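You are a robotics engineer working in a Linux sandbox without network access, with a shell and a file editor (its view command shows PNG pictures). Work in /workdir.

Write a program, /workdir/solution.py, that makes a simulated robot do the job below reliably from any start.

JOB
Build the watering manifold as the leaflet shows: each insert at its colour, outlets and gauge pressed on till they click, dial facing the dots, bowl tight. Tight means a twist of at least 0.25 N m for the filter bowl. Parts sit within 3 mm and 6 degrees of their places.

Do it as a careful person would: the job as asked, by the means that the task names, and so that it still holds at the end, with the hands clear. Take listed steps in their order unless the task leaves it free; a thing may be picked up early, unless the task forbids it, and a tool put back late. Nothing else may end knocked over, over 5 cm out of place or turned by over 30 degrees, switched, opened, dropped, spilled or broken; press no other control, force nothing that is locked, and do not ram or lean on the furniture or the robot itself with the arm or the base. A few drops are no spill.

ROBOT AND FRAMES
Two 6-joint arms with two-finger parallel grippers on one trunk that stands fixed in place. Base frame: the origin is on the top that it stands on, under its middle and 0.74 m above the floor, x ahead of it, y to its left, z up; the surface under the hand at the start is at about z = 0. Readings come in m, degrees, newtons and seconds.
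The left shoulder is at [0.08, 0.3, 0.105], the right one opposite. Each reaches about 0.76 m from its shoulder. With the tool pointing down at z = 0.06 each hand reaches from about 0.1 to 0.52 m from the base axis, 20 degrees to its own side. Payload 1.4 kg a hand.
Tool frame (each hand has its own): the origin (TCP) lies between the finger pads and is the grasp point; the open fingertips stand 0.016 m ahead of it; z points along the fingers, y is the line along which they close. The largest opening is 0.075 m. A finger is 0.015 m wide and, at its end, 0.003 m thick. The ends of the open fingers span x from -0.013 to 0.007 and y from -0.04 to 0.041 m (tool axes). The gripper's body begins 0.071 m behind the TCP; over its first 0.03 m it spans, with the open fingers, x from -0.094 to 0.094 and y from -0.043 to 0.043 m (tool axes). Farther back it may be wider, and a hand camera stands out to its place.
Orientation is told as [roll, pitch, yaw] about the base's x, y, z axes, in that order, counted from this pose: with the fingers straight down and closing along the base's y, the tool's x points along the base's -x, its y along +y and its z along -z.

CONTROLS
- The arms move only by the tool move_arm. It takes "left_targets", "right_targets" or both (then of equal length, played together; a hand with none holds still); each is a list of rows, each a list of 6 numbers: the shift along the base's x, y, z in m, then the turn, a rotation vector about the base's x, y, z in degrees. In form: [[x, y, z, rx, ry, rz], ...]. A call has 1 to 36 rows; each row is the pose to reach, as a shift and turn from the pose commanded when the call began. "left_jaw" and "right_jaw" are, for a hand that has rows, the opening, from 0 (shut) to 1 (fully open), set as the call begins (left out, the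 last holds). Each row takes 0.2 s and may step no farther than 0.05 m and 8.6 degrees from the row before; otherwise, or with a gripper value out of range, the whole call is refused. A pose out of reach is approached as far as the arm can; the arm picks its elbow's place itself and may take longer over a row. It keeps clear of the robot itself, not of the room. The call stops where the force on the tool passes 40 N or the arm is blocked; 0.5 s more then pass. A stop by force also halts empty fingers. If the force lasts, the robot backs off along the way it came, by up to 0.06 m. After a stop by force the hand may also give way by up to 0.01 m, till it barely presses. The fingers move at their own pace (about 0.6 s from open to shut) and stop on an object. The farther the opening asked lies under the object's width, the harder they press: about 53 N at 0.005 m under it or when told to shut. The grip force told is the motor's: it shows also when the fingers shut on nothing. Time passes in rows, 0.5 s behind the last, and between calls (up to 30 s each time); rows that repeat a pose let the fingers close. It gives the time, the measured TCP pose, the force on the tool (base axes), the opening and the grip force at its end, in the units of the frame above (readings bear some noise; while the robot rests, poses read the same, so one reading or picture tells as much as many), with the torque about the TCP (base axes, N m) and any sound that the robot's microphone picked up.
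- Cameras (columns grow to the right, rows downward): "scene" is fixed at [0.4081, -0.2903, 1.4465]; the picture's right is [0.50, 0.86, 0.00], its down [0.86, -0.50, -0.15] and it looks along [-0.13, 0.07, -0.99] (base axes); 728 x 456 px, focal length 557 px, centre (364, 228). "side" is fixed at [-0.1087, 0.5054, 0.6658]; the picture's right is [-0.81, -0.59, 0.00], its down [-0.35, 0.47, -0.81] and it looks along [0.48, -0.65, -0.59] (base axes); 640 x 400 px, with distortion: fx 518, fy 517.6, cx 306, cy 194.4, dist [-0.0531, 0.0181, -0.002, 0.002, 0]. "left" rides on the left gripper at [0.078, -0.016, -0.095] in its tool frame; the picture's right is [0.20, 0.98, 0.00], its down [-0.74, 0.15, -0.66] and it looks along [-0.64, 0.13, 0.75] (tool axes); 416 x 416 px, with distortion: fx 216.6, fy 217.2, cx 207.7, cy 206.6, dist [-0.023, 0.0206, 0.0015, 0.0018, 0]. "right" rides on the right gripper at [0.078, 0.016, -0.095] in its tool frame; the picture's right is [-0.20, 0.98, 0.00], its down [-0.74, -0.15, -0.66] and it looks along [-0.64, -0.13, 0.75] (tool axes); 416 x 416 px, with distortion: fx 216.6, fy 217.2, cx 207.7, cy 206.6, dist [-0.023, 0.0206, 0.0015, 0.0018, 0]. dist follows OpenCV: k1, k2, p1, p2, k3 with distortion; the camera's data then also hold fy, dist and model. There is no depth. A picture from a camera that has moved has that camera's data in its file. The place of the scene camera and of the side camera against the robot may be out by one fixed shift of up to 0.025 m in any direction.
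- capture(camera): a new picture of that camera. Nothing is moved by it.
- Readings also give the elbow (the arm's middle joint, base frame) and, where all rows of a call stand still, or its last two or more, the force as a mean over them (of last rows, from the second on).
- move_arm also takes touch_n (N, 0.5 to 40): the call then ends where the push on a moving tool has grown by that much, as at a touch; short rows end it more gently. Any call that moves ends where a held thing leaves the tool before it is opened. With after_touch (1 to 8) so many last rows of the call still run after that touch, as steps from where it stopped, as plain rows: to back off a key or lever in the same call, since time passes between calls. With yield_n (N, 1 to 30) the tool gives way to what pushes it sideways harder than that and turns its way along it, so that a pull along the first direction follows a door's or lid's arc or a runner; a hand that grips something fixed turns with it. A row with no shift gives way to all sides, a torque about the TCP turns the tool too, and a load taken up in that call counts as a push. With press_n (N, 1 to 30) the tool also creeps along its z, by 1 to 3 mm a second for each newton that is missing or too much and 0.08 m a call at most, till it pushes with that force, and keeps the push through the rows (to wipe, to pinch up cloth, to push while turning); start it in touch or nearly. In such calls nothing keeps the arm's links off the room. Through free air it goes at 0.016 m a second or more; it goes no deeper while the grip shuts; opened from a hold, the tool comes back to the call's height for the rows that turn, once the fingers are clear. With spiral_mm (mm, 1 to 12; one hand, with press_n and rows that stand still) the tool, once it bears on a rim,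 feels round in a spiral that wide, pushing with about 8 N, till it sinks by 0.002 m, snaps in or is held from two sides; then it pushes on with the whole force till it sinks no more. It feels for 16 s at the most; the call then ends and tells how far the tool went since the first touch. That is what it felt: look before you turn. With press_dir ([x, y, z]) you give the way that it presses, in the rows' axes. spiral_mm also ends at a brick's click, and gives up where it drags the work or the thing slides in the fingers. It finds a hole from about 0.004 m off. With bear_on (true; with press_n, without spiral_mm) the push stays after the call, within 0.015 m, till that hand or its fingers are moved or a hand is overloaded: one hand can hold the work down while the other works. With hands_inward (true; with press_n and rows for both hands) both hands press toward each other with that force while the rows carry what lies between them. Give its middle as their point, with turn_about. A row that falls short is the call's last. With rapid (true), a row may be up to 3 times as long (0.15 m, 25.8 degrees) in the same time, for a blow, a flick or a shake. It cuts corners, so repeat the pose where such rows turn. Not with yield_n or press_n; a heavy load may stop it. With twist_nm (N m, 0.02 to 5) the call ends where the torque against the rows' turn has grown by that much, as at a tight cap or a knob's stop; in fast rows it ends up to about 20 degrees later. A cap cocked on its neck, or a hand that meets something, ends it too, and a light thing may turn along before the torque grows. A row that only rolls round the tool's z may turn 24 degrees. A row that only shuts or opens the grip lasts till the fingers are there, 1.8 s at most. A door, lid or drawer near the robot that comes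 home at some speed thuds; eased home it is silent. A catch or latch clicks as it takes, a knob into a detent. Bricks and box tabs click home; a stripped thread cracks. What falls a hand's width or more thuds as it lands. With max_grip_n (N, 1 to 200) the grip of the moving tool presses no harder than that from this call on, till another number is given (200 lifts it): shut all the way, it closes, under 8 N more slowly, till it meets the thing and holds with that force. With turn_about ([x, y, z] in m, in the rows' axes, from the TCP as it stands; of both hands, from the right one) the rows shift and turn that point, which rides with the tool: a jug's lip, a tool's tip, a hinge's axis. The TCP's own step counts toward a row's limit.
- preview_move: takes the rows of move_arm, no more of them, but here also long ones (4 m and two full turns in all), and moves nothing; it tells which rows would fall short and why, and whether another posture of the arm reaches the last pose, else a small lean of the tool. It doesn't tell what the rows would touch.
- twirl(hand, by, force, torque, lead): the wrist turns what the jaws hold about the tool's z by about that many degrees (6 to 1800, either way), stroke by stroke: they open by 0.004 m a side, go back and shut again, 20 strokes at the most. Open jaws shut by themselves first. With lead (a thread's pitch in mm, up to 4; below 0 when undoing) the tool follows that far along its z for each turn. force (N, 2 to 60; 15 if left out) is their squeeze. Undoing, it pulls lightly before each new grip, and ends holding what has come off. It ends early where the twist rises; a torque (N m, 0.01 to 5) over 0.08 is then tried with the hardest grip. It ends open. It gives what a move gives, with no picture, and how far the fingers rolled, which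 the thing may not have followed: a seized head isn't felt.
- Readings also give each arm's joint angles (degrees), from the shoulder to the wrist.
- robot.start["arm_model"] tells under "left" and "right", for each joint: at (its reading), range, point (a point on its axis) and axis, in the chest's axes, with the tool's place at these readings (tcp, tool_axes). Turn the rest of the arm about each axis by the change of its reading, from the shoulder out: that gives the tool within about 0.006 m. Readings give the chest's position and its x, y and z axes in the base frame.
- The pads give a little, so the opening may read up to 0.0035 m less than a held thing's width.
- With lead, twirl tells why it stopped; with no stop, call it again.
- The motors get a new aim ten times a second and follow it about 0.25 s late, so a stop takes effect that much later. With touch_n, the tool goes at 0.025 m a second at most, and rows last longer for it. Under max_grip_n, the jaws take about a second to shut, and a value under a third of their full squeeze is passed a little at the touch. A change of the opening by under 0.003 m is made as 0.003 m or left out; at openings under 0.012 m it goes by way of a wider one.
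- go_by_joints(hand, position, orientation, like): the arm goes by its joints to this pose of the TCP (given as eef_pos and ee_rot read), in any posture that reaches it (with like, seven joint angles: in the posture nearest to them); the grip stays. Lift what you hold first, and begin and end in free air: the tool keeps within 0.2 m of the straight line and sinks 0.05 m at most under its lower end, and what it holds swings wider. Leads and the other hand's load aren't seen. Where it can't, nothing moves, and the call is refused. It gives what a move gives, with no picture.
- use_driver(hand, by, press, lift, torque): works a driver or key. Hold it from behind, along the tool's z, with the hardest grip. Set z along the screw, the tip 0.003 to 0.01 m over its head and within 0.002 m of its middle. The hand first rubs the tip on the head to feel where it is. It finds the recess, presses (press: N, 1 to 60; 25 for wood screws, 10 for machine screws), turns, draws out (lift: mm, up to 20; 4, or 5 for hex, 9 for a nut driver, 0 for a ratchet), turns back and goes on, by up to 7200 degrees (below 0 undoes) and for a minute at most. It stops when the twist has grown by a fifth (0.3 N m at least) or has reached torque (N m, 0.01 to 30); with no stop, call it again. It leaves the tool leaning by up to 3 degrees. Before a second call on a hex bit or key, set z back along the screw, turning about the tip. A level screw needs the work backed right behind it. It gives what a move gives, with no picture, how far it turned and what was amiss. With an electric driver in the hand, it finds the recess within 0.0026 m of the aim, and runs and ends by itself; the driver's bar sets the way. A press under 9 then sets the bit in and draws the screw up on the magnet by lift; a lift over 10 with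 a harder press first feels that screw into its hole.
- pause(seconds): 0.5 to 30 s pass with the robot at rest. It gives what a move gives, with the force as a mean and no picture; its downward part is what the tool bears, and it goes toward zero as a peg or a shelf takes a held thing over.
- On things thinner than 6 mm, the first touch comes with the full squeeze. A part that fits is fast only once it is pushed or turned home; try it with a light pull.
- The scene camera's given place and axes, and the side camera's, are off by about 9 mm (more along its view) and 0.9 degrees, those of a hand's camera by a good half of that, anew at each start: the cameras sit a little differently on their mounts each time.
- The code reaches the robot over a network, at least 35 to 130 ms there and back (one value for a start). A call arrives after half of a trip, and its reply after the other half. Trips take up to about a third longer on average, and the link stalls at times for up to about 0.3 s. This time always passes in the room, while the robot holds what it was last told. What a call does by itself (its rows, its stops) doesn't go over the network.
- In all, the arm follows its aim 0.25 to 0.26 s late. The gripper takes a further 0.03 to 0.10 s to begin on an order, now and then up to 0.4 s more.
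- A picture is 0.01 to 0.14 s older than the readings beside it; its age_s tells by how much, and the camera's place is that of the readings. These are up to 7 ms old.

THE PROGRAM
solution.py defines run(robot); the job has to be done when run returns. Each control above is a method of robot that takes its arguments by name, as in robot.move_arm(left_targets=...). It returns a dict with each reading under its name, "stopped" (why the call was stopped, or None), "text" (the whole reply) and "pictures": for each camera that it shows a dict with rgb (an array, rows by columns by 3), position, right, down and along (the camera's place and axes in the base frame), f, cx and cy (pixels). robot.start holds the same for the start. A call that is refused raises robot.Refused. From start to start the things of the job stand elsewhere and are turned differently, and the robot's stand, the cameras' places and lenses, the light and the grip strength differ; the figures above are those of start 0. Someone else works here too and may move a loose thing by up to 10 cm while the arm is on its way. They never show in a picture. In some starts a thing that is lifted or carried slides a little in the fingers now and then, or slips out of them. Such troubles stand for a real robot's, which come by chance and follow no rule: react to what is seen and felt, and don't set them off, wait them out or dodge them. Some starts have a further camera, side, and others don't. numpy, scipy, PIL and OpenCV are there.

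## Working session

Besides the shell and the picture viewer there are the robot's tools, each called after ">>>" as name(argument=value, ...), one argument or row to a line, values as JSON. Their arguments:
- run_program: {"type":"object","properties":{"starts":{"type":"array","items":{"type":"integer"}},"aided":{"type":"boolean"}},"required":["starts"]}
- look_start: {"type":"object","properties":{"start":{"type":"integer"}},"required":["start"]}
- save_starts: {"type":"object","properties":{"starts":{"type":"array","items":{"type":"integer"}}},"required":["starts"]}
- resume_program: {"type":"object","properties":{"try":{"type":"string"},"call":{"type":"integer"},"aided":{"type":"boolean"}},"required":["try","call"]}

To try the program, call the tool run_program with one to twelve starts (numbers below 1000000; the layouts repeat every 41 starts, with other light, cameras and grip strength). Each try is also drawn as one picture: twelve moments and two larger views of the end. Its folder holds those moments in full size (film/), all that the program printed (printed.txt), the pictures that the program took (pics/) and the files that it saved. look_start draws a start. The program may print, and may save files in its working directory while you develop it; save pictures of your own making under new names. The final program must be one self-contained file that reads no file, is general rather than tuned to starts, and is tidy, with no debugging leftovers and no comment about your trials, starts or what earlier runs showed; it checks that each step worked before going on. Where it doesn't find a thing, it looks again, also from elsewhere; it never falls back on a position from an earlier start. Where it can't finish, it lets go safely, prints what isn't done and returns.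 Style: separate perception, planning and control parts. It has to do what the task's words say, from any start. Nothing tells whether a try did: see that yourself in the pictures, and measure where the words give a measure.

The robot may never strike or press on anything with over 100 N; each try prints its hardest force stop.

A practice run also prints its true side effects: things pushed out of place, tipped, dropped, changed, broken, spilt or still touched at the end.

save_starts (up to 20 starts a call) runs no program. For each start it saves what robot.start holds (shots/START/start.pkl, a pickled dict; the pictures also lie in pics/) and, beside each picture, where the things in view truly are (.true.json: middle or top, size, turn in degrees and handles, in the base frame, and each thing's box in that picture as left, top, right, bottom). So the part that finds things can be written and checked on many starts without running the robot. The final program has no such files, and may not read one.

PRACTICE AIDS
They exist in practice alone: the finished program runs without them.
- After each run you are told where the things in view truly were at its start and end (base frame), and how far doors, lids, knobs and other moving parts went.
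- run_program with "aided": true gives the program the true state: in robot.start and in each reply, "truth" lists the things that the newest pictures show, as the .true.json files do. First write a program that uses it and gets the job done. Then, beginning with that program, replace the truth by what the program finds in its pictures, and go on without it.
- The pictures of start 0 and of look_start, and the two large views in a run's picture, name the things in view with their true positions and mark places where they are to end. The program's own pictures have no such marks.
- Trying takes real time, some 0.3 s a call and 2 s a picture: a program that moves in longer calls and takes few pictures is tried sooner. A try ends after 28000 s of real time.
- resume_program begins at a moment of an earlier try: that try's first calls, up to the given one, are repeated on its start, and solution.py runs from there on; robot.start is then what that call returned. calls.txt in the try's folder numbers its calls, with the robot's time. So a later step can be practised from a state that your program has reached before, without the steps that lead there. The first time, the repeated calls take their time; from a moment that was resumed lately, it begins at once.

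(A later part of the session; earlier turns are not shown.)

```bash
cd /workdir && cat t23.py; cat t30.py; cat o.sh; ./py t23.py 031 screen
```

```text
import re,glob,sys
run=sys.argv[1];want=sys.argv[2]
for f in sorted(glob.glob('runs/%03d_*/out.txt'%int(run))):
    seat=None;row=None
    for l in open(f,errors='ignore'):
        l=re.sub(' +',' ',l.strip()).replace('[ ','[')
        w=l.split(' ')
        if len(w)<2: continue
        if w[1]=='=====': seat=' '.join(w[2:])
        if seat and want in seat:
            if w[1]=='deliver': ch=l[l.index('(('):]
            if w[1]=='load': load=' '.join(w[-3:-1])
            if w[1]=='aligned': al=l[l.index('['):l.index(']')].split()[:2]
            if w[1]=='lowered':
                if row: print(row)
                row='%s %s %s al%s ld(%s) low%s'%(f.split('start')[1].split('/')[0],w[0].split('/')[0],ch,' '.join(al),load,l[l.index('['):l.index(']')+1])
            if w[1]=='fastened' and row: row+=' fast'+l[l.index('['):]
            if w[1]=='SETBACK' and row: row+=' MISS'
            if 'snap' in l and row: row+=' snap'
    if row: print(row)
# in-hand fits with / without the near finger masked
from d2 import *
import sys
np.set_printoptions(precision=0,suppress=True,linewidth=200)
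NAME={v:k for k,v in KIND.items()};kinds=sys.argv[1].split(',');res={}
for R in sys.argv[2:]:
  for d in sorted(glob.glob('runs/%03d_start*'%int(R))):
    job=offline(d[5:]+'/state_prep.pkl');L=pickle.load(open(d+'/calls.pkl','rb'));mount=job.arms[0].calibration.mount;seqs=[]
    for f in sorted(glob.glob(d+'/p*.pkl')):
        tag=f.split('/')[-1][5:-4]
        if tag=='pregrasp': seqs.append([])
        if tag!='load': continue
        p,pose,things,tr,n=pickle.load(open(f,'rb'));t=things[0]
        if L[n-1][1]['camera']!='right' or ('insert' if t.kind in COLOURS else t.kind) not in kinds: continue
        c=[(np.array(x['centre'])*1000,x['tilt']) for x in tr or [] if x['name']==NAME[t.kind]]
        if c: seqs[-1].append((n,View(p,pose),t,*min(c,key=lambda x:length(x[0]-t.middle)),L[n-2][2]['right_opening']*1000))
    for s in seqs:
        if not s: continue
        h0=inverse(s[0][1].pose@inverse(mount))@s[0][2].pose;tilt=Grasp(h0,0,0).tilt
        for m in (None,0,1):
            anchor=h0
            for n,v,t,c,tt,op in s[1:4]:
                tool=v.pose@inverse(mount);w=v.unmasked()
                if m is not None:
                    for rows in (slice(0,5),slice(4,8),slice(7,None)): w.hide(place(tool,finger_points(1,op,rows)),m)
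                fit=sight_load(w,t.kind,tool,anchor);sl=gap(anchor,inverse(tool)@fit.pose,t.shape.middle)
                res.setdefault((t.kind if t.kind not in COLOURS else 'insert','end' if 30<tilt<60 else 'other',m),[]).append((fit.share,length(sl[:3]),length(sl[3:]),abs(tt-lean(fit.pose)),abs(sl[1])))
for k,r in sorted(res.items(),key=str):
    r=np.array(r);print(k,len(r),'share p5 %.2f p50 %.2f'%tuple(np.percentile(r[:,0],(5,50))),'shift rms %.2f max %.1f'%(np.sqrt((r[:,1]**2).mean()),r[:,1].max()),'turn rms %.2f n>4 %d'%(np.sqrt((r[:,2]**2).mean()),(r[:,2]>4).sum()),'lean err rms %.2f'%np.sqrt((r[:,3]**2).mean()),'y %.2f'%r[:,4].mean())
#!/bin/bash
# o.sh run start [from-call] [to-call] : compact log ; V=1 for all lines
f=$(ls -d runs/$(printf %03d $1)_start$2)/out.txt
awk -v a=${3:-0} -v b=${4:-99999} '{split($1,x,"/"); if ($1 ~ /^[0-9]+\//) n=x[1]+0; if (n>=a && n<=b) print}' $f | { if [ -z "$V" ]; then grep -v -e calibrate -e refine -e ' sight ' -e ' load ' -e ribs -e '^saved' -e "^\[(" -e aligned -e 'push [15]0\? ' ; else cat; fi; } | sed -e 's/  */ /g' -e 's/\[ /[/g' -e 's/ \]/]/g' -e 's/-0\. /0 /g' -e 's/\. / /g'| cut -c1-${W:-170}
10 735 ((r -24 0)) al[0.1 -0.3 ld(128 0.757) low[-0.2 1. -1.1] fast[2.6 -3. 0. ]
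11 637 ((r -12 0)) al[0.3 -0.2 ld(125 0.735) low[-0. -1.1 0.3] fast[0.3 -1.1 0.5]
12 743 ((r -24 0)) al[0.4 -0.4 ld(129 0.782) low[1. -0.5 -0.2] fast[1.1 -3. 0.1]
15 622 ((r -24 0)) al[0. -0.3 ld(128 0.711) low[1. -0. 15.6] fast[0. 0.8 16. ] MISS
15 642 ((r -25 0)) al[0.3 -0.6 ld(132 0.737) low[0. 0.8 15.9] fast[0.1 0.6 15.9] MISS
15 667 ((r -25 0)) al[-0.1 0.1 ld(126 0.696) low[-1.2 1.9 -0.9] fast[1.6 -3. -0.2]
17 629 ((r -24 0)) al[0.5 0.1 ld(159 0.903) low[0.9 0.1 -0.4] fast[1.2 -2.9 0.1]
18 642 ((r 0 0)) al[0.3 0.1 ld(116 0.817) low[0.4 -0.8 0. ] fast[0.1 0.5 0.3]
20 625 ((r -12 0)) al[-0.2 -0.1 ld(124 0.765) low[0.5 -1.8 0.2] fast[0.1 -0.6 0.2]
24 655 ((r -12 0)) al[0.1 -0.3 ld(143 0.769) low[1.3 -0.9 0.5] fast[3.4 -3.9 0.9]
4 613 ((r -12 0)) al[0.3 -0.2 ld(122 0.819) low[0.9 -0.4 -0.1] fast[0.2 -0.3 0.5]
6 684 ((r -12 0)) al[0.4 0.7 ld(125 0.735) low[0.4 -0.5 12.6] fast[0.1 -0.3 12.9] MISS
6 700 ((r -12 0)) al[0.1 -0.2 ld(132 0.776) low[-0.5 1.1 16.8] fast[-0. -0.2 16.9] MISS
6 722 ((r -13 0)) al[0.3 -0.8 ld(129 0.768) low[0.5 0.4 16.8] fast[1.9 -1.3 17.4] MISS
6 767 ((r -12 0)) al[-0.3 -0.2 ld(123 0.741) low[1.2 -2.3 18. ] fast[1.6 -2.4 18.2] MISS
6 790 ((r -12 0)) al[-0.4 -0.2 ld(128 0.762) low[-1.4 0.9 17.8] fast[-1.3 1.1 17.8] MISS
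6 810 ((r -12 0)) al[0.2 0.1 ld(127 0.756) low[0.8 -1.6 17.1] fast[0.4 -0.8 17.5] MISS
6 849 ((r -12 0)) al[-0.3 0.1 ld(125 0.758) low[1. -1.6 17.3] fast[2. -2.9 17.5] MISS
6 864 ((r -15 0)) al[-0.3 0.1 ld(131 0.78) low[-1.1 0.5 16.6] fast[0. -0.5 16.4] MISS
6 890 ((r -16 0)) al[0.8 0.1 ld(131 0.775) low[0.2 -0.4 -0.1] fast[-0.6 0.3 -0.2]
```

```bash
cd /workdir && cat t28.py; cat t26.py; V=1 ./o.sh 31 6 660 770 | cut -c1-150; python3 - <<'E'
import pickle,glob
L=pickle.load(open('/workdir/runs/031_start6/calls.pkl','rb'))
for n in range(684,690):
    print(n+1,L[n][0],[ (t) for t in (L[n][2].get('truth') or []) if 'screen' in t['name']])
E
```

```text
# t28.py RUN name from to : truth of a thing at each capture
from d2 import *
import sys
np.set_printoptions(precision=0,suppress=True,linewidth=200)
L=pickle.load(open(rundir(sys.argv[1])+'/calls.pkl','rb'));name=sys.argv[2];a,b=map(int,sys.argv[3:5]);last=None;out=[]
for n,(nm,kw,r) in enumerate(L,1):
    for th in r.get('truth') or []:
        c=np.r_[np.array(th['centre'])*1000,th['tilt']]
        if name in th['name'] and a<=n<=b and (nm=='capture' or len(sys.argv)>5) and (last is None or length(c-last)>0.5):
            out.append('%d%s'%(n,c));last=c
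print(' '.join(out))
from d2 import *
import sys
np.set_printoptions(precision=1,suppress=True,linewidth=200)
L=pickle.load(open(rundir(sys.argv[1])+'/calls.pkl','rb'));side=sys.argv[4] if len(sys.argv)>4 else 'right'
for n in range(int(sys.argv[2]),int(sys.argv[3])+1):
    name,kw,r=L[n-1]
    if name!='move_arm': continue
    T=told_tool(r,side);q=solve_joints(side,T);rows=np.array(kw.get(side+'_targets',[[0]*6]))
    print(n,len(rows),rows[-1]*(1000,1000,1000,1,1,1),'tcp',T[:3,3],'q',q,'F',np.array(r[side+'_contact_force']),'op %.0f'%(r[side+'_opening']*1000),r['stopped'] or '')
661/867s reached [0 0.] [-0.5 0.4 -1.5 -0.1 0.1 -0.] [0.2 0.2 1.2]
662/868s gripped 23.9
665/871s load [0.3 -0.4 -1.2 -0.2 0 0.] 143 0.851 23.9
665/871s deliver 2.24 ((r -12 0))
668/874s load [0.2 -0.4 -0.7 -0.5 0.6 0.1] 139 0.813 23.9
668/874s sight (74 0.987 [0.4 0.3 0.3 -0.1 0.1 -0.2])
670/875s load [0.1 -0.4 -0.6 -0.5 0.7 0.] 142 0.83 23.9
670/875s sight (73 0.973 [0.1 0 0 -0.1 0 -0.1])
677/880s load [0.1 -0.4 -0.6 -0.4 0.6 -0.] 125 0.735 23.9
677/880s sight (68 0.958 [-0.1 -0.3 -0.2 0 0.1 0.1])
681/884s aligned [0.4 0.7 0.7 0.2 -0.3 0.1]
684/887s lowered [0.4 -0.5 12.6] [1.8 1.1 0.8]
687/889s load [-0.1 -0.5 -0.6 -0.4 0 -0.] 115 0.685 23.9
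687/889s sight (65 0.929 [0.2 0 -0.3 -0.1 0 -0.1])
687/889s fastened [0.1 -0.3 12.9]
filter screen: it doesn't go in
687/889s SETBACK it doesn't go in 
688/890s deliver 2.25 ((r -12 0))
691/893s load [-0.1 -0.4 -0.6 -0.4 0.3 -0.] 133 0.787 23.9
691/893s sight (65 0.929 [0.4 0.3 0.3 0 0.1 -0.1])
693/894s load [0 -0.5 -0.6 -0.4 0.3 0.] 134 0.793 23.9
693/894s sight (65 0.929 [0 0 0 0 0 0.])
698/898s load [-0.1 -0.5 -0.6 -0.4 0.3 0.] 132 0.776 23.9
698/898s sight (66 0.943 [-0.2 -0.1 0 0.1 0.1 0.1])
698/898s aligned [0.1 -0.2 0.5 0 -0.2 0.1]
700/900s lowered [-0.5 1.1 16.8] [0.6 0.7 1.4]
703/902s load [0.4 -0.4 -0.8 -0.7 1.2 0.2] 110 0.64 23.9
703/902s sight (67 0.957 [0.2 -0.1 -0.4 -0.1 -0.1 -0.])
703/902s fastened [0 -0.2 16.9]
filter screen: it doesn't go in
703/902s SETBACK it doesn't go in 
704/903s deliver 2.28 ((r -13 0))
707/906s load [0 -0.5 -0.7 -0.3 0.3 -0.1] 132 0.776 23.9
707/906s sight (81 0.964 [0.9 -0.5 0.2 0.1 0 -0.2])
709/907s load [0.1 -0.4 -0.8 -0.3 0.3 -0.] 133 0.787 23.9
709/907s sight (80 0.952 [0 0 0.1 0 0 -0.])
716/912s load [0 -0.4 -0.6 -0.5 0.3 0.1] 129 0.768 23.9
716/912s sight (68 0.958 [-0.4 0.4 -0.2 -0.1 0.1 -0.2])
720/916s aligned [0.3 -0.8 -0.1 -0.1 0.1 -0.]
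722/918s lowered [0.5 0.4 16.8] [1.8 1.8 4.4]
725/920s load [0.8 -0.5 -0.9 -0.5 2.6 0.1] 129 0.746 23.9
725/920s sight (66 0.943 [0.2 -0.2 -0.2 0 0 0.1])
725/920s fastened [1.9 -1.3 17.4]
filter screen: it doesn't go in
725/920s SETBACK it doesn't go in 
726/921s deliver 5.77 ((r -14 0) (r -12 0))
730/928s load [0.8 -0.5 -1 -0.2 2.3 -0.] 145 0.843 23.9
737/935s set down [-0.2 -0.6 -1.1 0 -0.1 -0.1] [-1 0.9 -0.6]
739/937s fetch [190 -500 35.] 8.54e-07 2.24 ((r -12 0)) [10.6 0 64.8] 37
743/941s pregrasp [-0.5 0.1 -0.4 0 -0.1 -0.2] 128 0.889
743/941s agreement (2.2793767 1.0285482)
747/945s reached [0 0.] [0.2 -0.8 0.1 0 0.1 -0.1] [0.9 -1.8 0.9]
748/947s gripped 23.9
751/949s load [-1.5 -0.4 -1.4 -0.4 -0.1 0.] 138 0.831 23.9
751/949s deliver 2.25 ((r -12 0))
755/957s load [-1.1 -0.4 -0.8 -0.5 0.2 0.] 131 0.789 23.8
755/957s sight (70 0.946 [0.6 0.1 0.2 -0.2 0 -0.2])
758/959s load [-1.1 -0.4 -0.8 -0.4 0.3 0.] 136 0.814 23.8
758/959s sight (70 0.959 [0.1 -0.2 0 -0.1 0 -0.1])
765/964s load [-1.1 -0.4 -0.9 -0.4 0.1 0.] 123 0.741 23.8
765/964s sight (67 0.944 [-0.1 0 -0.3 0.1 0 0.1])
765/964s aligned [-0.3 -0.2 -0.3 0.2 -0.4 0.]
767/966s lowered [1.2 -2.3 18.] [1.7 1.9 3.8]
770/968s load [-1 -0.4 -1 -0.5 0.2 0.] 127 0.76 23.8
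770/968s sight (67 0.957 [-0.1 0.3 0 0 0.2 0.])
770/968s fastened [1.6 -2.4 18.2]
filter screen: it doesn't go in
770/968s SETBACK it doesn't go in 
685 move_arm [{'name': 'filter screen', 'centre': [0.341, -0.055, 0.09], 'size': [0.024, 0.024, 0.07], 'yaw': 71.0, 'tilt': 1, 'foot_top_z': [0.055, 0.125]}]
686 pause [{'name': 'filter screen', 'centre': [0.341, -0.055, 0.09], 'size': [0.024, 0.024, 0.07], 'yaw': 71.0, 'tilt': 1, 'foot_top_z': [0.055, 0.125]}]
687 capture [{'name': 'filter screen', 'centre': [0.341, -0.055, 0.09], 'size': [0.024, 0.024, 0.07], 'yaw': 71.0, 'tilt': 1, 'foot_top_z': [0.055, 0.125]}]
688 move_arm [{'name': 'filter screen', 'centre': [0.343, -0.054, 0.169], 'size': [0.024, 0.024, 0.07], 'yaw': 71.0, 'tilt': 1, 'foot_top_z': [0.133, 0.204]}]
689 move_arm [{'name': 'filter screen', 'centre': [0.34, -0.057, 0.101], 'size': [0.024, 0.024, 0.07], 'yaw': 71.0, 'tilt': 1, 'foot_top_z': [0.066, 0.136]}]
690 pause [{'name': 'filter screen', 'centre': [0.34, -0.057, 0.101], 'size': [0.024, 0.024, 0.07], 'yaw': 71.0, 'tilt': 1, 'foot_top_z': [0.066, 0.136]}]
```

```bash
cd /workdir && ./py t26.py 31:6 678 686; ./py t26.py 31:6 696 702;  ./py t26.py 31:6 718 723; ./py t26.py 31:6 763 768; python3 - <<'E'
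import pickle,glob
L=pickle.load(open('/workdir/runs/031_start6/calls.pkl','rb'))
for n in (677,687,698,703,716,725,765,770,788,793,808,813,847,852,862,867,886,893):
  for m in range(n-3,n+3):
    if L[m-1][0]=='capture':
      print(m,[(t['centre'],t['tilt'],t['foot_top_z']) for t in (L[m-1][2].get('truth') or []) if 'screen' in t['name']]);break
print([ t for t in L[686][2]['truth'] if 'screen' not in t['name']])
E
```

```text
678 1 [ 0.6 -1.3 -1.1 -0.1  0.3 -0. ] tcp [341.4 -54.5 126.4] q [42.1 19.8 80.1 66.8  0.7 -5.7] F [0.3 0.5 0.7] op 24 
679 1 [-1.8 -1.  -0.2 -0.1  0.3 -0. ] tcp [341.3 -54.5 126.5] q [42.1 19.8 80.2 66.8  0.8 -5.7] F [0.  0.1 0.2] op 24 
680 1 [-0.5  0.5 -0.3  0.   0.1  0. ] tcp [341.  -54.4 126.4] q [42.1 19.7 80.2 66.8  0.7 -5.6] F [-1.2 -1.  -0.4] op 24 
681 1 [ 0.6 -0.4  0.2 -0.1 -0.1 -0. ] tcp [341.2 -54.6 126.4] q [42.1 19.7 80.2 66.8  0.7 -5.7] F [-0.6 -1.4 -0.3] op 24 
682 2 [-0.5  0.2 -4.8  0.1 -0.1  0.1] tcp [341.  -54.7 122.7] q [42.1 19.7 81.1 66.1  0.7 -5.6] F [1.1 0.8 0.5] op 24 
683 2 [-0.1 -0.1 -3.3  0.  -0.   0. ] tcp [341.3 -54.  118.9] q [42.1 19.7 82.  65.   0.7 -5.6] F [2.8 2.2 1.9] op 24 
684 2 [-0.3 -0.2 -4.1 -0.1  0.1 -0. ] tcp [341.  -53.5 117.9] q [42.3 19.8 82.1 64.9  0.8 -5.6] F [1.8 1.1 0.8] op 24 
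685 1 [ 1.1  1.6  5.3  0.3 -0.5  0.1] tcp [341.4 -54.1 117.7] q [42.2 19.7 82.2 64.8  0.8 -5.6] F [-2.1 -2.3 -1.6] op 24 
696 1 [-3.1 -1.5 -0.1 -0.2  0.4  0.1] tcp [339.9 -56.4 126.5] q [42.  19.6 80.3 67.2  0.6 -5.9] F [1.9 1.7 1. ] op 24 
699 2 [ 4.2  1.6 -8.8 -0.4  0.4 -0. ] tcp [340.7 -55.1 125.7] q [42.1 19.8 80.3 66.9  0.7 -5.7] F [ 0.6  0.2 -0.1] op 24 
700 2 [ 0.6  0.6 -2.5  0.2 -0.2  0. ] tcp [342.5 -53.3 122.3] q [42.1 20.  80.8 65.9  0.7 -5.7] F [0.6 0.7 1.4] op 24 
701 1 [ 0.9 -0.1  6.   0.4 -0.7 -0.2] tcp [342.9 -53.8 122. ] q [42.  20.  80.9 65.8  0.6 -5.8] F [1.1 0.2 0.7] op 24 
718 1 [-0.4 -0.2  0.7  0.  -0.   0. ] tcp [341.2 -53.4 125.7] q [42.3 20.6 79.2 67.7  0.9 -5.5] F [-0.8 -0.9  0. ] op 24 
719 1 [-0.1  0.1 -0.3 -0.   0.   0. ] tcp [341.2 -53.4 125.7] q [42.3 20.6 79.2 67.7  0.9 -5.5] F [-1.7 -1.   0.1] op 24 
720 1 [-0.1  0.1  0.   0.  -0.   0. ] tcp [341.3 -53.4 125.7] q [42.3 20.6 79.1 67.7  0.9 -5.5] F [0.4 0.  0. ] op 24 
721 2 [ 0.1 -2.3 -7.1 -0.3  0.2 -0.2] tcp [341.2 -54.6 122.9] q [42.1 20.  80.7 66.4  0.8 -5.5] F [2.1 1.2 4.8] op 24 
722 2 [ 0.1  0.2 -2.7  0.1 -0.1  0. ] tcp [341.5 -53.4 122.1] q [42.3 20.  80.8 66.   0.9 -5.5] F [1.8 1.8 4.4] op 24 
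723 1 [ 0.6  0.8  5.5  0.4 -0.5  0.1] tcp [341.6 -53.4 122.4] q [42.2 19.9 80.9 66.   0.8 -5.4] F [ 0.9 -0.2  1.1] op 24 
763 1 [ 0.   0.2  0.3  0.  -0.   0. ] tcp [339.3 -54.1 126.4] q [42.4 19.9 80.  67.3  0.9 -5.5] F [ 0.1 -1.2 -1.4] op 24 
766 2 [ 0.1 -2.7 -7.7 -0.5  0.6 -0.1] tcp [340.  -55.  124.8] q [42.2 19.9 80.3 67.   0.9 -5.5] F [1.5 1.1 2.4] op 24 
767 2 [ 0.1  0.1 -3.2  0.1 -0.1  0. ] tcp [340.4 -55.6 124.2] q [42.1 19.8 80.6 66.8  0.7 -5.6] F [1.7 1.9 3.8] op 24 
768 1 [ 0.5 -0.2  6.4  0.4 -0.4 -0.1] tcp [340.2 -55.3 124.3] q [42.1 19.8 80.6 66.8  0.7 -5.6] F [-0.3 -2.  -1.3] op 24 
677 [([0.34, -0.056, 0.098], 0, [0.063, 0.134])]
687 [([0.341, -0.055, 0.09], 1, [0.055, 0.125])]
698 [([0.339, -0.057, 0.098], 0, [0.063, 0.133])]
703 [([0.342, -0.055, 0.094], 1, [0.059, 0.129])]
716 [([0.342, -0.056, 0.098], 0, [0.063, 0.133])]
725 [([0.341, -0.056, 0.095], 2, [0.059, 0.13])]
765 [([0.34, -0.056, 0.097], 1, [0.062, 0.132])]
770 [([0.34, -0.057, 0.095], 0, [0.06, 0.13])]
785 [([0.339, -0.058, 0.098], 0, [0.063, 0.133])]
793 [([0.343, -0.054, 0.095], 1, [0.06, 0.13])]
805 [([0.341, -0.056, 0.096], 1, [0.061, 0.132])]
813 [([0.341, -0.056, 0.094], 1, [0.059, 0.13])]
847 [([0.34, -0.056, 0.098], 0, [0.062, 0.133])]
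852 [([0.34, -0.057, 0.095], 1, [0.06, 0.13])]
859 [([0.338, -0.058, 0.102], 0, [0.067, 0.137])]
867 [([0.342, -0.055, 0.094], 0, [0.059, 0.129])]
893 [([0.341, -0.055, 0.077], 1, [0.042, 0.113])]
[{'name': 'blue flow insert', 'centre': [0.342, -0.175, 0.058], 'size': [0.017, 0.017, 0.028], 'yaw': -140.0, 'tilt': 0, 'foot_top_z': [0.044, 0.072]}, {'name': 'yellow flow insert', 'centre': [0.342, -0.225, 0.058], 'size': [0.017, 0.017, 0.028], 'yaw': 160.0, 'tilt': 1, 'foot_top_z': [0.044, 0.072]}, {'name': 'red flow insert', 'centre': [0.342, -0.275, 0.058], 'size': [0.017, 0.017, 0.028], 'yaw': -16.0, 'tilt': 1, 'foot_top_z': [0.044, 0.072]}, {'name': 'white flow insert', 'centre': [0.342, -0.325, 0.058], 'size': [0.017, 0.017, 0.028], 'yaw': 99.0, 'tilt': 1, 'foot_top_z': [0.044, 0.073]}, {'name': 'green flow insert', 'centre': [0.342, -0.375, 0.058], 'size': [0.017, 0.017, 0.028], 'yaw': 92.0, 'tilt': 1, 'foot_top_z': [0.044, 0.072]}, {'name': 'seal ring', 'centre': [0.342, -0.055, 0.045], 'size': [0.056, 0.056, 0.006], 'yaw': -106.0, 'tilt': 0, 'foot_top_z': [0.042, 0.048]}, {'name': 'barbed outlet', 'centre': [0.342, -0.225, 0.069], 'size': [0.03, 0.03, 0.053], 'yaw': -135.0, 'tilt': 0, 'foot_top_z': [0.042, 0.095]}, {'name': 'barbed outlet', 'centre': [0.342, -0.375, 0.069], 'size': [0.03, 0.03, 0.053], 'yaw': 2.0, 'tilt': 0, 'foot_top_z': [0.042, 0.095]}, {'name': 'barbed outlet', 'centre': [0.342, -0.175, 0.069], 'size': [0.03, 0.03, 0.053], 'yaw': -43.0, 'tilt': 0, 'foot_top_z': [0.042, 0.095]}, {'name': 'barbed outlet', 'centre': [0.342, -0.325, 0.069], 'size': [0.03, 0.03, 0.053], 'yaw': 167.0, 'tilt': 0, 'foot_top_z': [0.042, 0.095]}, {'name': 'barbed outlet', 'centre': [0.342, -0.275, 0.069], 'size': [0.03, 0.03, 0.053], 'yaw': -107.0, 'tilt': 0, 'foot_top_z':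 [0.042, 0.095]}, {'name': 'filter bowl', 'centre': [0.468, 0.148, 0.025], 'size': [0.051, 0.051, 0.077], 'yaw': -152.0, 'tilt': 91, 'foot_top_z': [-0.001, 0.051]}, {'name': 'pressure gauge', 'centre': [0.549, -0.149, 0.01], 'size': [0.044, 0.02, 0.067], 'yaw': 174.0, 'tilt': 90, 'foot_top_z': [0.0, 0.02]}, {'name': 'ring rest', 'centre': [0.234, 0.091, 0.006], 'size': [0.046, 0.046, 0.011], 'yaw': -109.0, 'tilt': 0, 'foot_top_z': [0.0, 0.011]}, {'name': 'tool case', 'centre': [0.47, 0.32, 0.058], 'size': [0.344, 0.154, 0.115], 'yaw': 179.0, 'tilt': 0, 'foot_top_z': [0.0, 0.115]}]
```

```bash
cd /workdir && ls runs/031_start6/p*load* | tail -60 | head -50 | tr '\n' ' '; cat m3.py
```

```text
runs/031_start6/p135_load.jpg runs/031_start6/p135_load.pkl runs/031_start6/p137_load.jpg runs/031_start6/p137_load.pkl runs/031_start6/p138_load.jpg runs/031_start6/p138_load.pkl runs/031_start6/p139_load.jpg runs/031_start6/p139_load.pkl runs/031_start6/p140_load.jpg runs/031_start6/p140_load.pkl runs/031_start6/p141_load.jpg runs/031_start6/p141_load.pkl runs/031_start6/p142_load.jpg runs/031_start6/p142_load.pkl runs/031_start6/p143_load.jpg runs/031_start6/p143_load.pkl runs/031_start6/p144_load.jpg runs/031_start6/p144_load.pkl runs/031_start6/p145_load.jpg runs/031_start6/p145_load.pkl runs/031_start6/p146_load.jpg runs/031_start6/p146_load.pkl runs/031_start6/p147_load.jpg runs/031_start6/p147_load.pkl runs/031_start6/p148_load.jpg runs/031_start6/p148_load.pkl runs/031_start6/p149_load.jpg runs/031_start6/p149_load.pkl runs/031_start6/p153_load.jpg runs/031_start6/p153_load.pkl runs/031_start6/p154_load.jpg runs/031_start6/p154_load.pkl runs/031_start6/p156_load.jpg runs/031_start6/p156_load.pkl runs/031_start6/p157_load.jpg runs/031_start6/p157_load.pkl runs/031_start6/p158_load.jpg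 runs/031_start6/p158_load.pkl runs/031_start6/p159_load.jpg runs/031_start6/p159_load.pkl runs/031_start6/p160_load.jpg runs/031_start6/p160_load.pkl runs/031_start6/p164_load.jpg runs/031_start6/p164_load.pkl runs/031_start6/p165_load.jpg runs/031_start6/p165_load.pkl runs/031_start6/p167_load.jpg runs/031_start6/p167_load.pkl runs/031_start6/p168_load.jpg runs/031_start6/p168_load.pkl # m3.py run:start/k[f] ... : mixed shots
import sys
from d2 import *
ims=[];names=[];n=len(sys.argv)-1;cols=min(n,4);px=390 if n>2 else 640
for a in sys.argv[1:]:
    r,k=a.split('/');v,th=loadshot(r,k.rstrip('f'));im=drawn(v,th,px/v.size[1]) if k[-1]=='f' else zoom(v,th,px)
    ims.append(im[:,(im.shape[1]-px)//2:][:,:px] if n>2 else im);names.append(a+' '+v.name[5:])
mont(ims,'v/a.png',cols,1,names)
```

```bash
cd /workdir && cat t27.py; ./py t27.py 2>&1 | tail -30; cat t10.py
```

```text
from d2 import *
np.set_printoptions(precision=0,suppress=True,linewidth=200)
last=None
for f in sorted(glob.glob('runs/0[23]*/calls.pkl')):
    L=pickle.load(open(f,'rb'));k=0
    for n,(name,kw,r) in enumerate(L,1):
        for key,val in r.items():
            if 'out of reach' in key and 'body' in val:
                side=key.split()[0];q=solve_joints(side,told_tool(r,side))
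                if last is not None and length(q-last)<4: continue
                last=q;links=link_poses(side,q);op=round(r[side+'_opening']*1000);pts=place(links[-1],hand_points(side,op,op)[0]);loc=hand_points(side,op,op)[0];limbs=limb_points(links)
                out=[]
                for nm,S in (('mast',fixed_solids(np.eye(4))[:9]),('own',fixed_solids(np.eye(4))[11:][(2 if side=='right' else 0):][:2]),('oth',fixed_solids(np.eye(4))[11:][(0 if side=='right' else 2):][:2])):
                    R=Room(S);g=np.array([R.gaps(p[None],enough=150).min() for p in pts]);gl=np.array([R.gaps(p[None],42,enough=150).min() for p in limbs])
                    if min(g.min(),gl.min())<70: out.append('%s hand %.0f at %s=%s limb%d %.0f'%(nm,g.min(),loc[g.argmin()],pts[g.argmin()],gl.argmin(),gl.min()))
                own=to_segment(pts,links[1][:3,3],links[2][:3,3]).min()-42
                print(f[5:-10],n,side[0],q,'upper %.0f'%own,*out,val[-38:])
022_start1 113 r [86. 47. 62. 68.  0. -2.] upper 148 mast hand 36 at [ 101.   34. -108.]=[ 56.  26. 123.] limb1 54 oth hand 11 at [-95.  23. -51.]=[ 74. 224.  77.] limb8 -20 ody; short by 0.004 m and 0.0 degrees)
022_start22 106 r [ 68. -27. 150.  21.   2.  -1.] upper 35 own hand 28 at [  90.   -2. -125.]=[ 101. -215.   84.] limb4 77 ody; short by 0.005 m and 0.0 degrees)
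026_start0 488 r [-22. -31. 158.   2. -33. -16.] upper 66 own hand 49 at [  90.   34. -125.]=[ 173. -326.   55.] limb4 45 ody; short by 0.009 m and 2.0 degrees)
026_start1 853 r [ 29. -37. 150.  15.  22.  16.] upper 70 own hand 65 at [  90.   -2. -125.]=[ 166. -222.   99.] limb4 84 ody; short by 0.011 m and 2.0 degrees)
026_start2 320 r [ -7. -36. 160.  -0.  -5.  -7.] upper 73 own hand 57 at [  90.   34. -125.]=[ 183. -294.   56.] limb4 39 ody; short by 0.006 m and 1.0 degrees)
028_start13 675 r [-62. -29. 148.  61.  -1.  80.] upper 26 own hand 18 at [-40. -29.  -9.]=[ 111. -391.   37.] limb9 26 ody; short by 0.004 m and 0.0 degrees)
028_start8 982 r [ 29. -39. 152.  11.  22.  18.] upper 78 ody; short by 0.007 m and 1.0 degrees)
029_start30 484 r [-55. -36. 153.  18. -44. -38.] upper 67 own hand 42 at [ 101.   34. -108.]=[ 131. -407.   52.] limb5 66 ody; short by 0.004 m and 1.0 degrees)
029_start36 421 r [-19. -34. 156.   4. -29. -20.] upper 71 own hand 60 at [  90.   34. -125.]=[ 181. -335.   65.] limb4 55 ody; short by 0.004 m and 1.0 degrees)
031_start10 846 r [ 42. -36. 158.  31. -29. -30.] upper 6 own hand -21 at [ 101.   34. -108.]=[  99. -278.   46.] limb5 31 ody; short by 0.034 m and 1.0 degrees)
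031_start18 383 r [-45. -41. 156.  24. -46. -47.] upper 57 own hand 34 at [ 101.   34. -108.]=[ 130. -393.   41.] limb5 43 ody; short by 0.003 m and 1.0 degrees)
031_start21 741 r [-60.  -7. 132.  81.   4. -94.] upper 29 own hand 24 at [-62.  42. -26.]=[ 110. -376.  102.] limb9 72 ody; short by 0.003 m and 2.0 degrees)
031_start21 801 r [-62.  -5. 131.  81.   3. -87.] upper 35 own hand 29 at [-31.  34.  -2.]=[  85. -391.   78.] limb9 78 ody; short by 0.003 m and 4.0 degrees)
031_start21 809 r [-58.  -7. 132.  82.   6. -97.] upper 24 own hand 20 at [-62.  42. -26.]=[ 105. -374.  103.] limb9 70 body; short by 0.01 m and 4.0 degrees)
031_start21 827 r [-62.  -5. 131.  81.   3. -88.] upper 35 own hand 30 at [-31.  34.  -2.]=[  84. -393.   78.] limb9 78 ody; short by 0.002 m and 3.0 degrees)
031_start21 835 r [-58.  -7. 132.  81.   6. -96.] upper 25 own hand 21 at [-62.  42. -26.]=[ 106. -374.  102.] limb9 70 ody; short by 0.011 m and 5.0 degrees)
031_start21 852 r [-61.  -4. 131.  81.   4. -90.] upper 35 own hand 30 at [-50.  39. -17.]=[ 103. -386.   91.] limb9 79 ody; short by 0.005 m and 6.0 degrees)
# planner feasibility on truth-corrected worlds
from d2 import *
import sys
W=pickle.load(open('worlds.pkl','rb'))
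class FArm:
    def __init__(s,side):
        s.side=side;s.calibration=Calibration(side,np.eye(4));s.reluctance=0 if side=='right' else 2.5;s.joints=s.waiting=folded(-30 if side=='right' else 0)
    def joints_for(s,T): return s.calibration.readings_for(T)
def one(k):
    w=W[k];arms=[FArm('right'),FArm('left')];out=[];t0=time.time()
    for seat in sum(leaflet_steps(),[]):
        parts=w.loose(seat.kind)
        if parts:
            plans=[(plan_part(p,seat,arms,w),p) for p in parts[:1]];tr,p=min(plans,key=lambda x:x[0].cost if x[0] else 999)
            if tr is None or tr.cost>7 or len(tr.chain)>1: out.append('%s:%s'%(seat.kind,'NONE@%s'%p.middle.round() if tr is None else '%.0f '%tr.cost+'>'.join('%s%d%s'%(a,t,'_' if l>45 else '') for a,t,l in tr.chain)))
            w.things.remove(p)
        w.things.append(Thing(seat.kind,seat.pose(w.board),mounted=True))
    print(k,'%.0fs'%(time.time()-t0),' | '.join(out),flush=True)
if __name__=='__main__':
    from multiprocessing import Pool
    Pool(2).map(one,list(map(int,sys.argv[1:])) or range(41),1)
```

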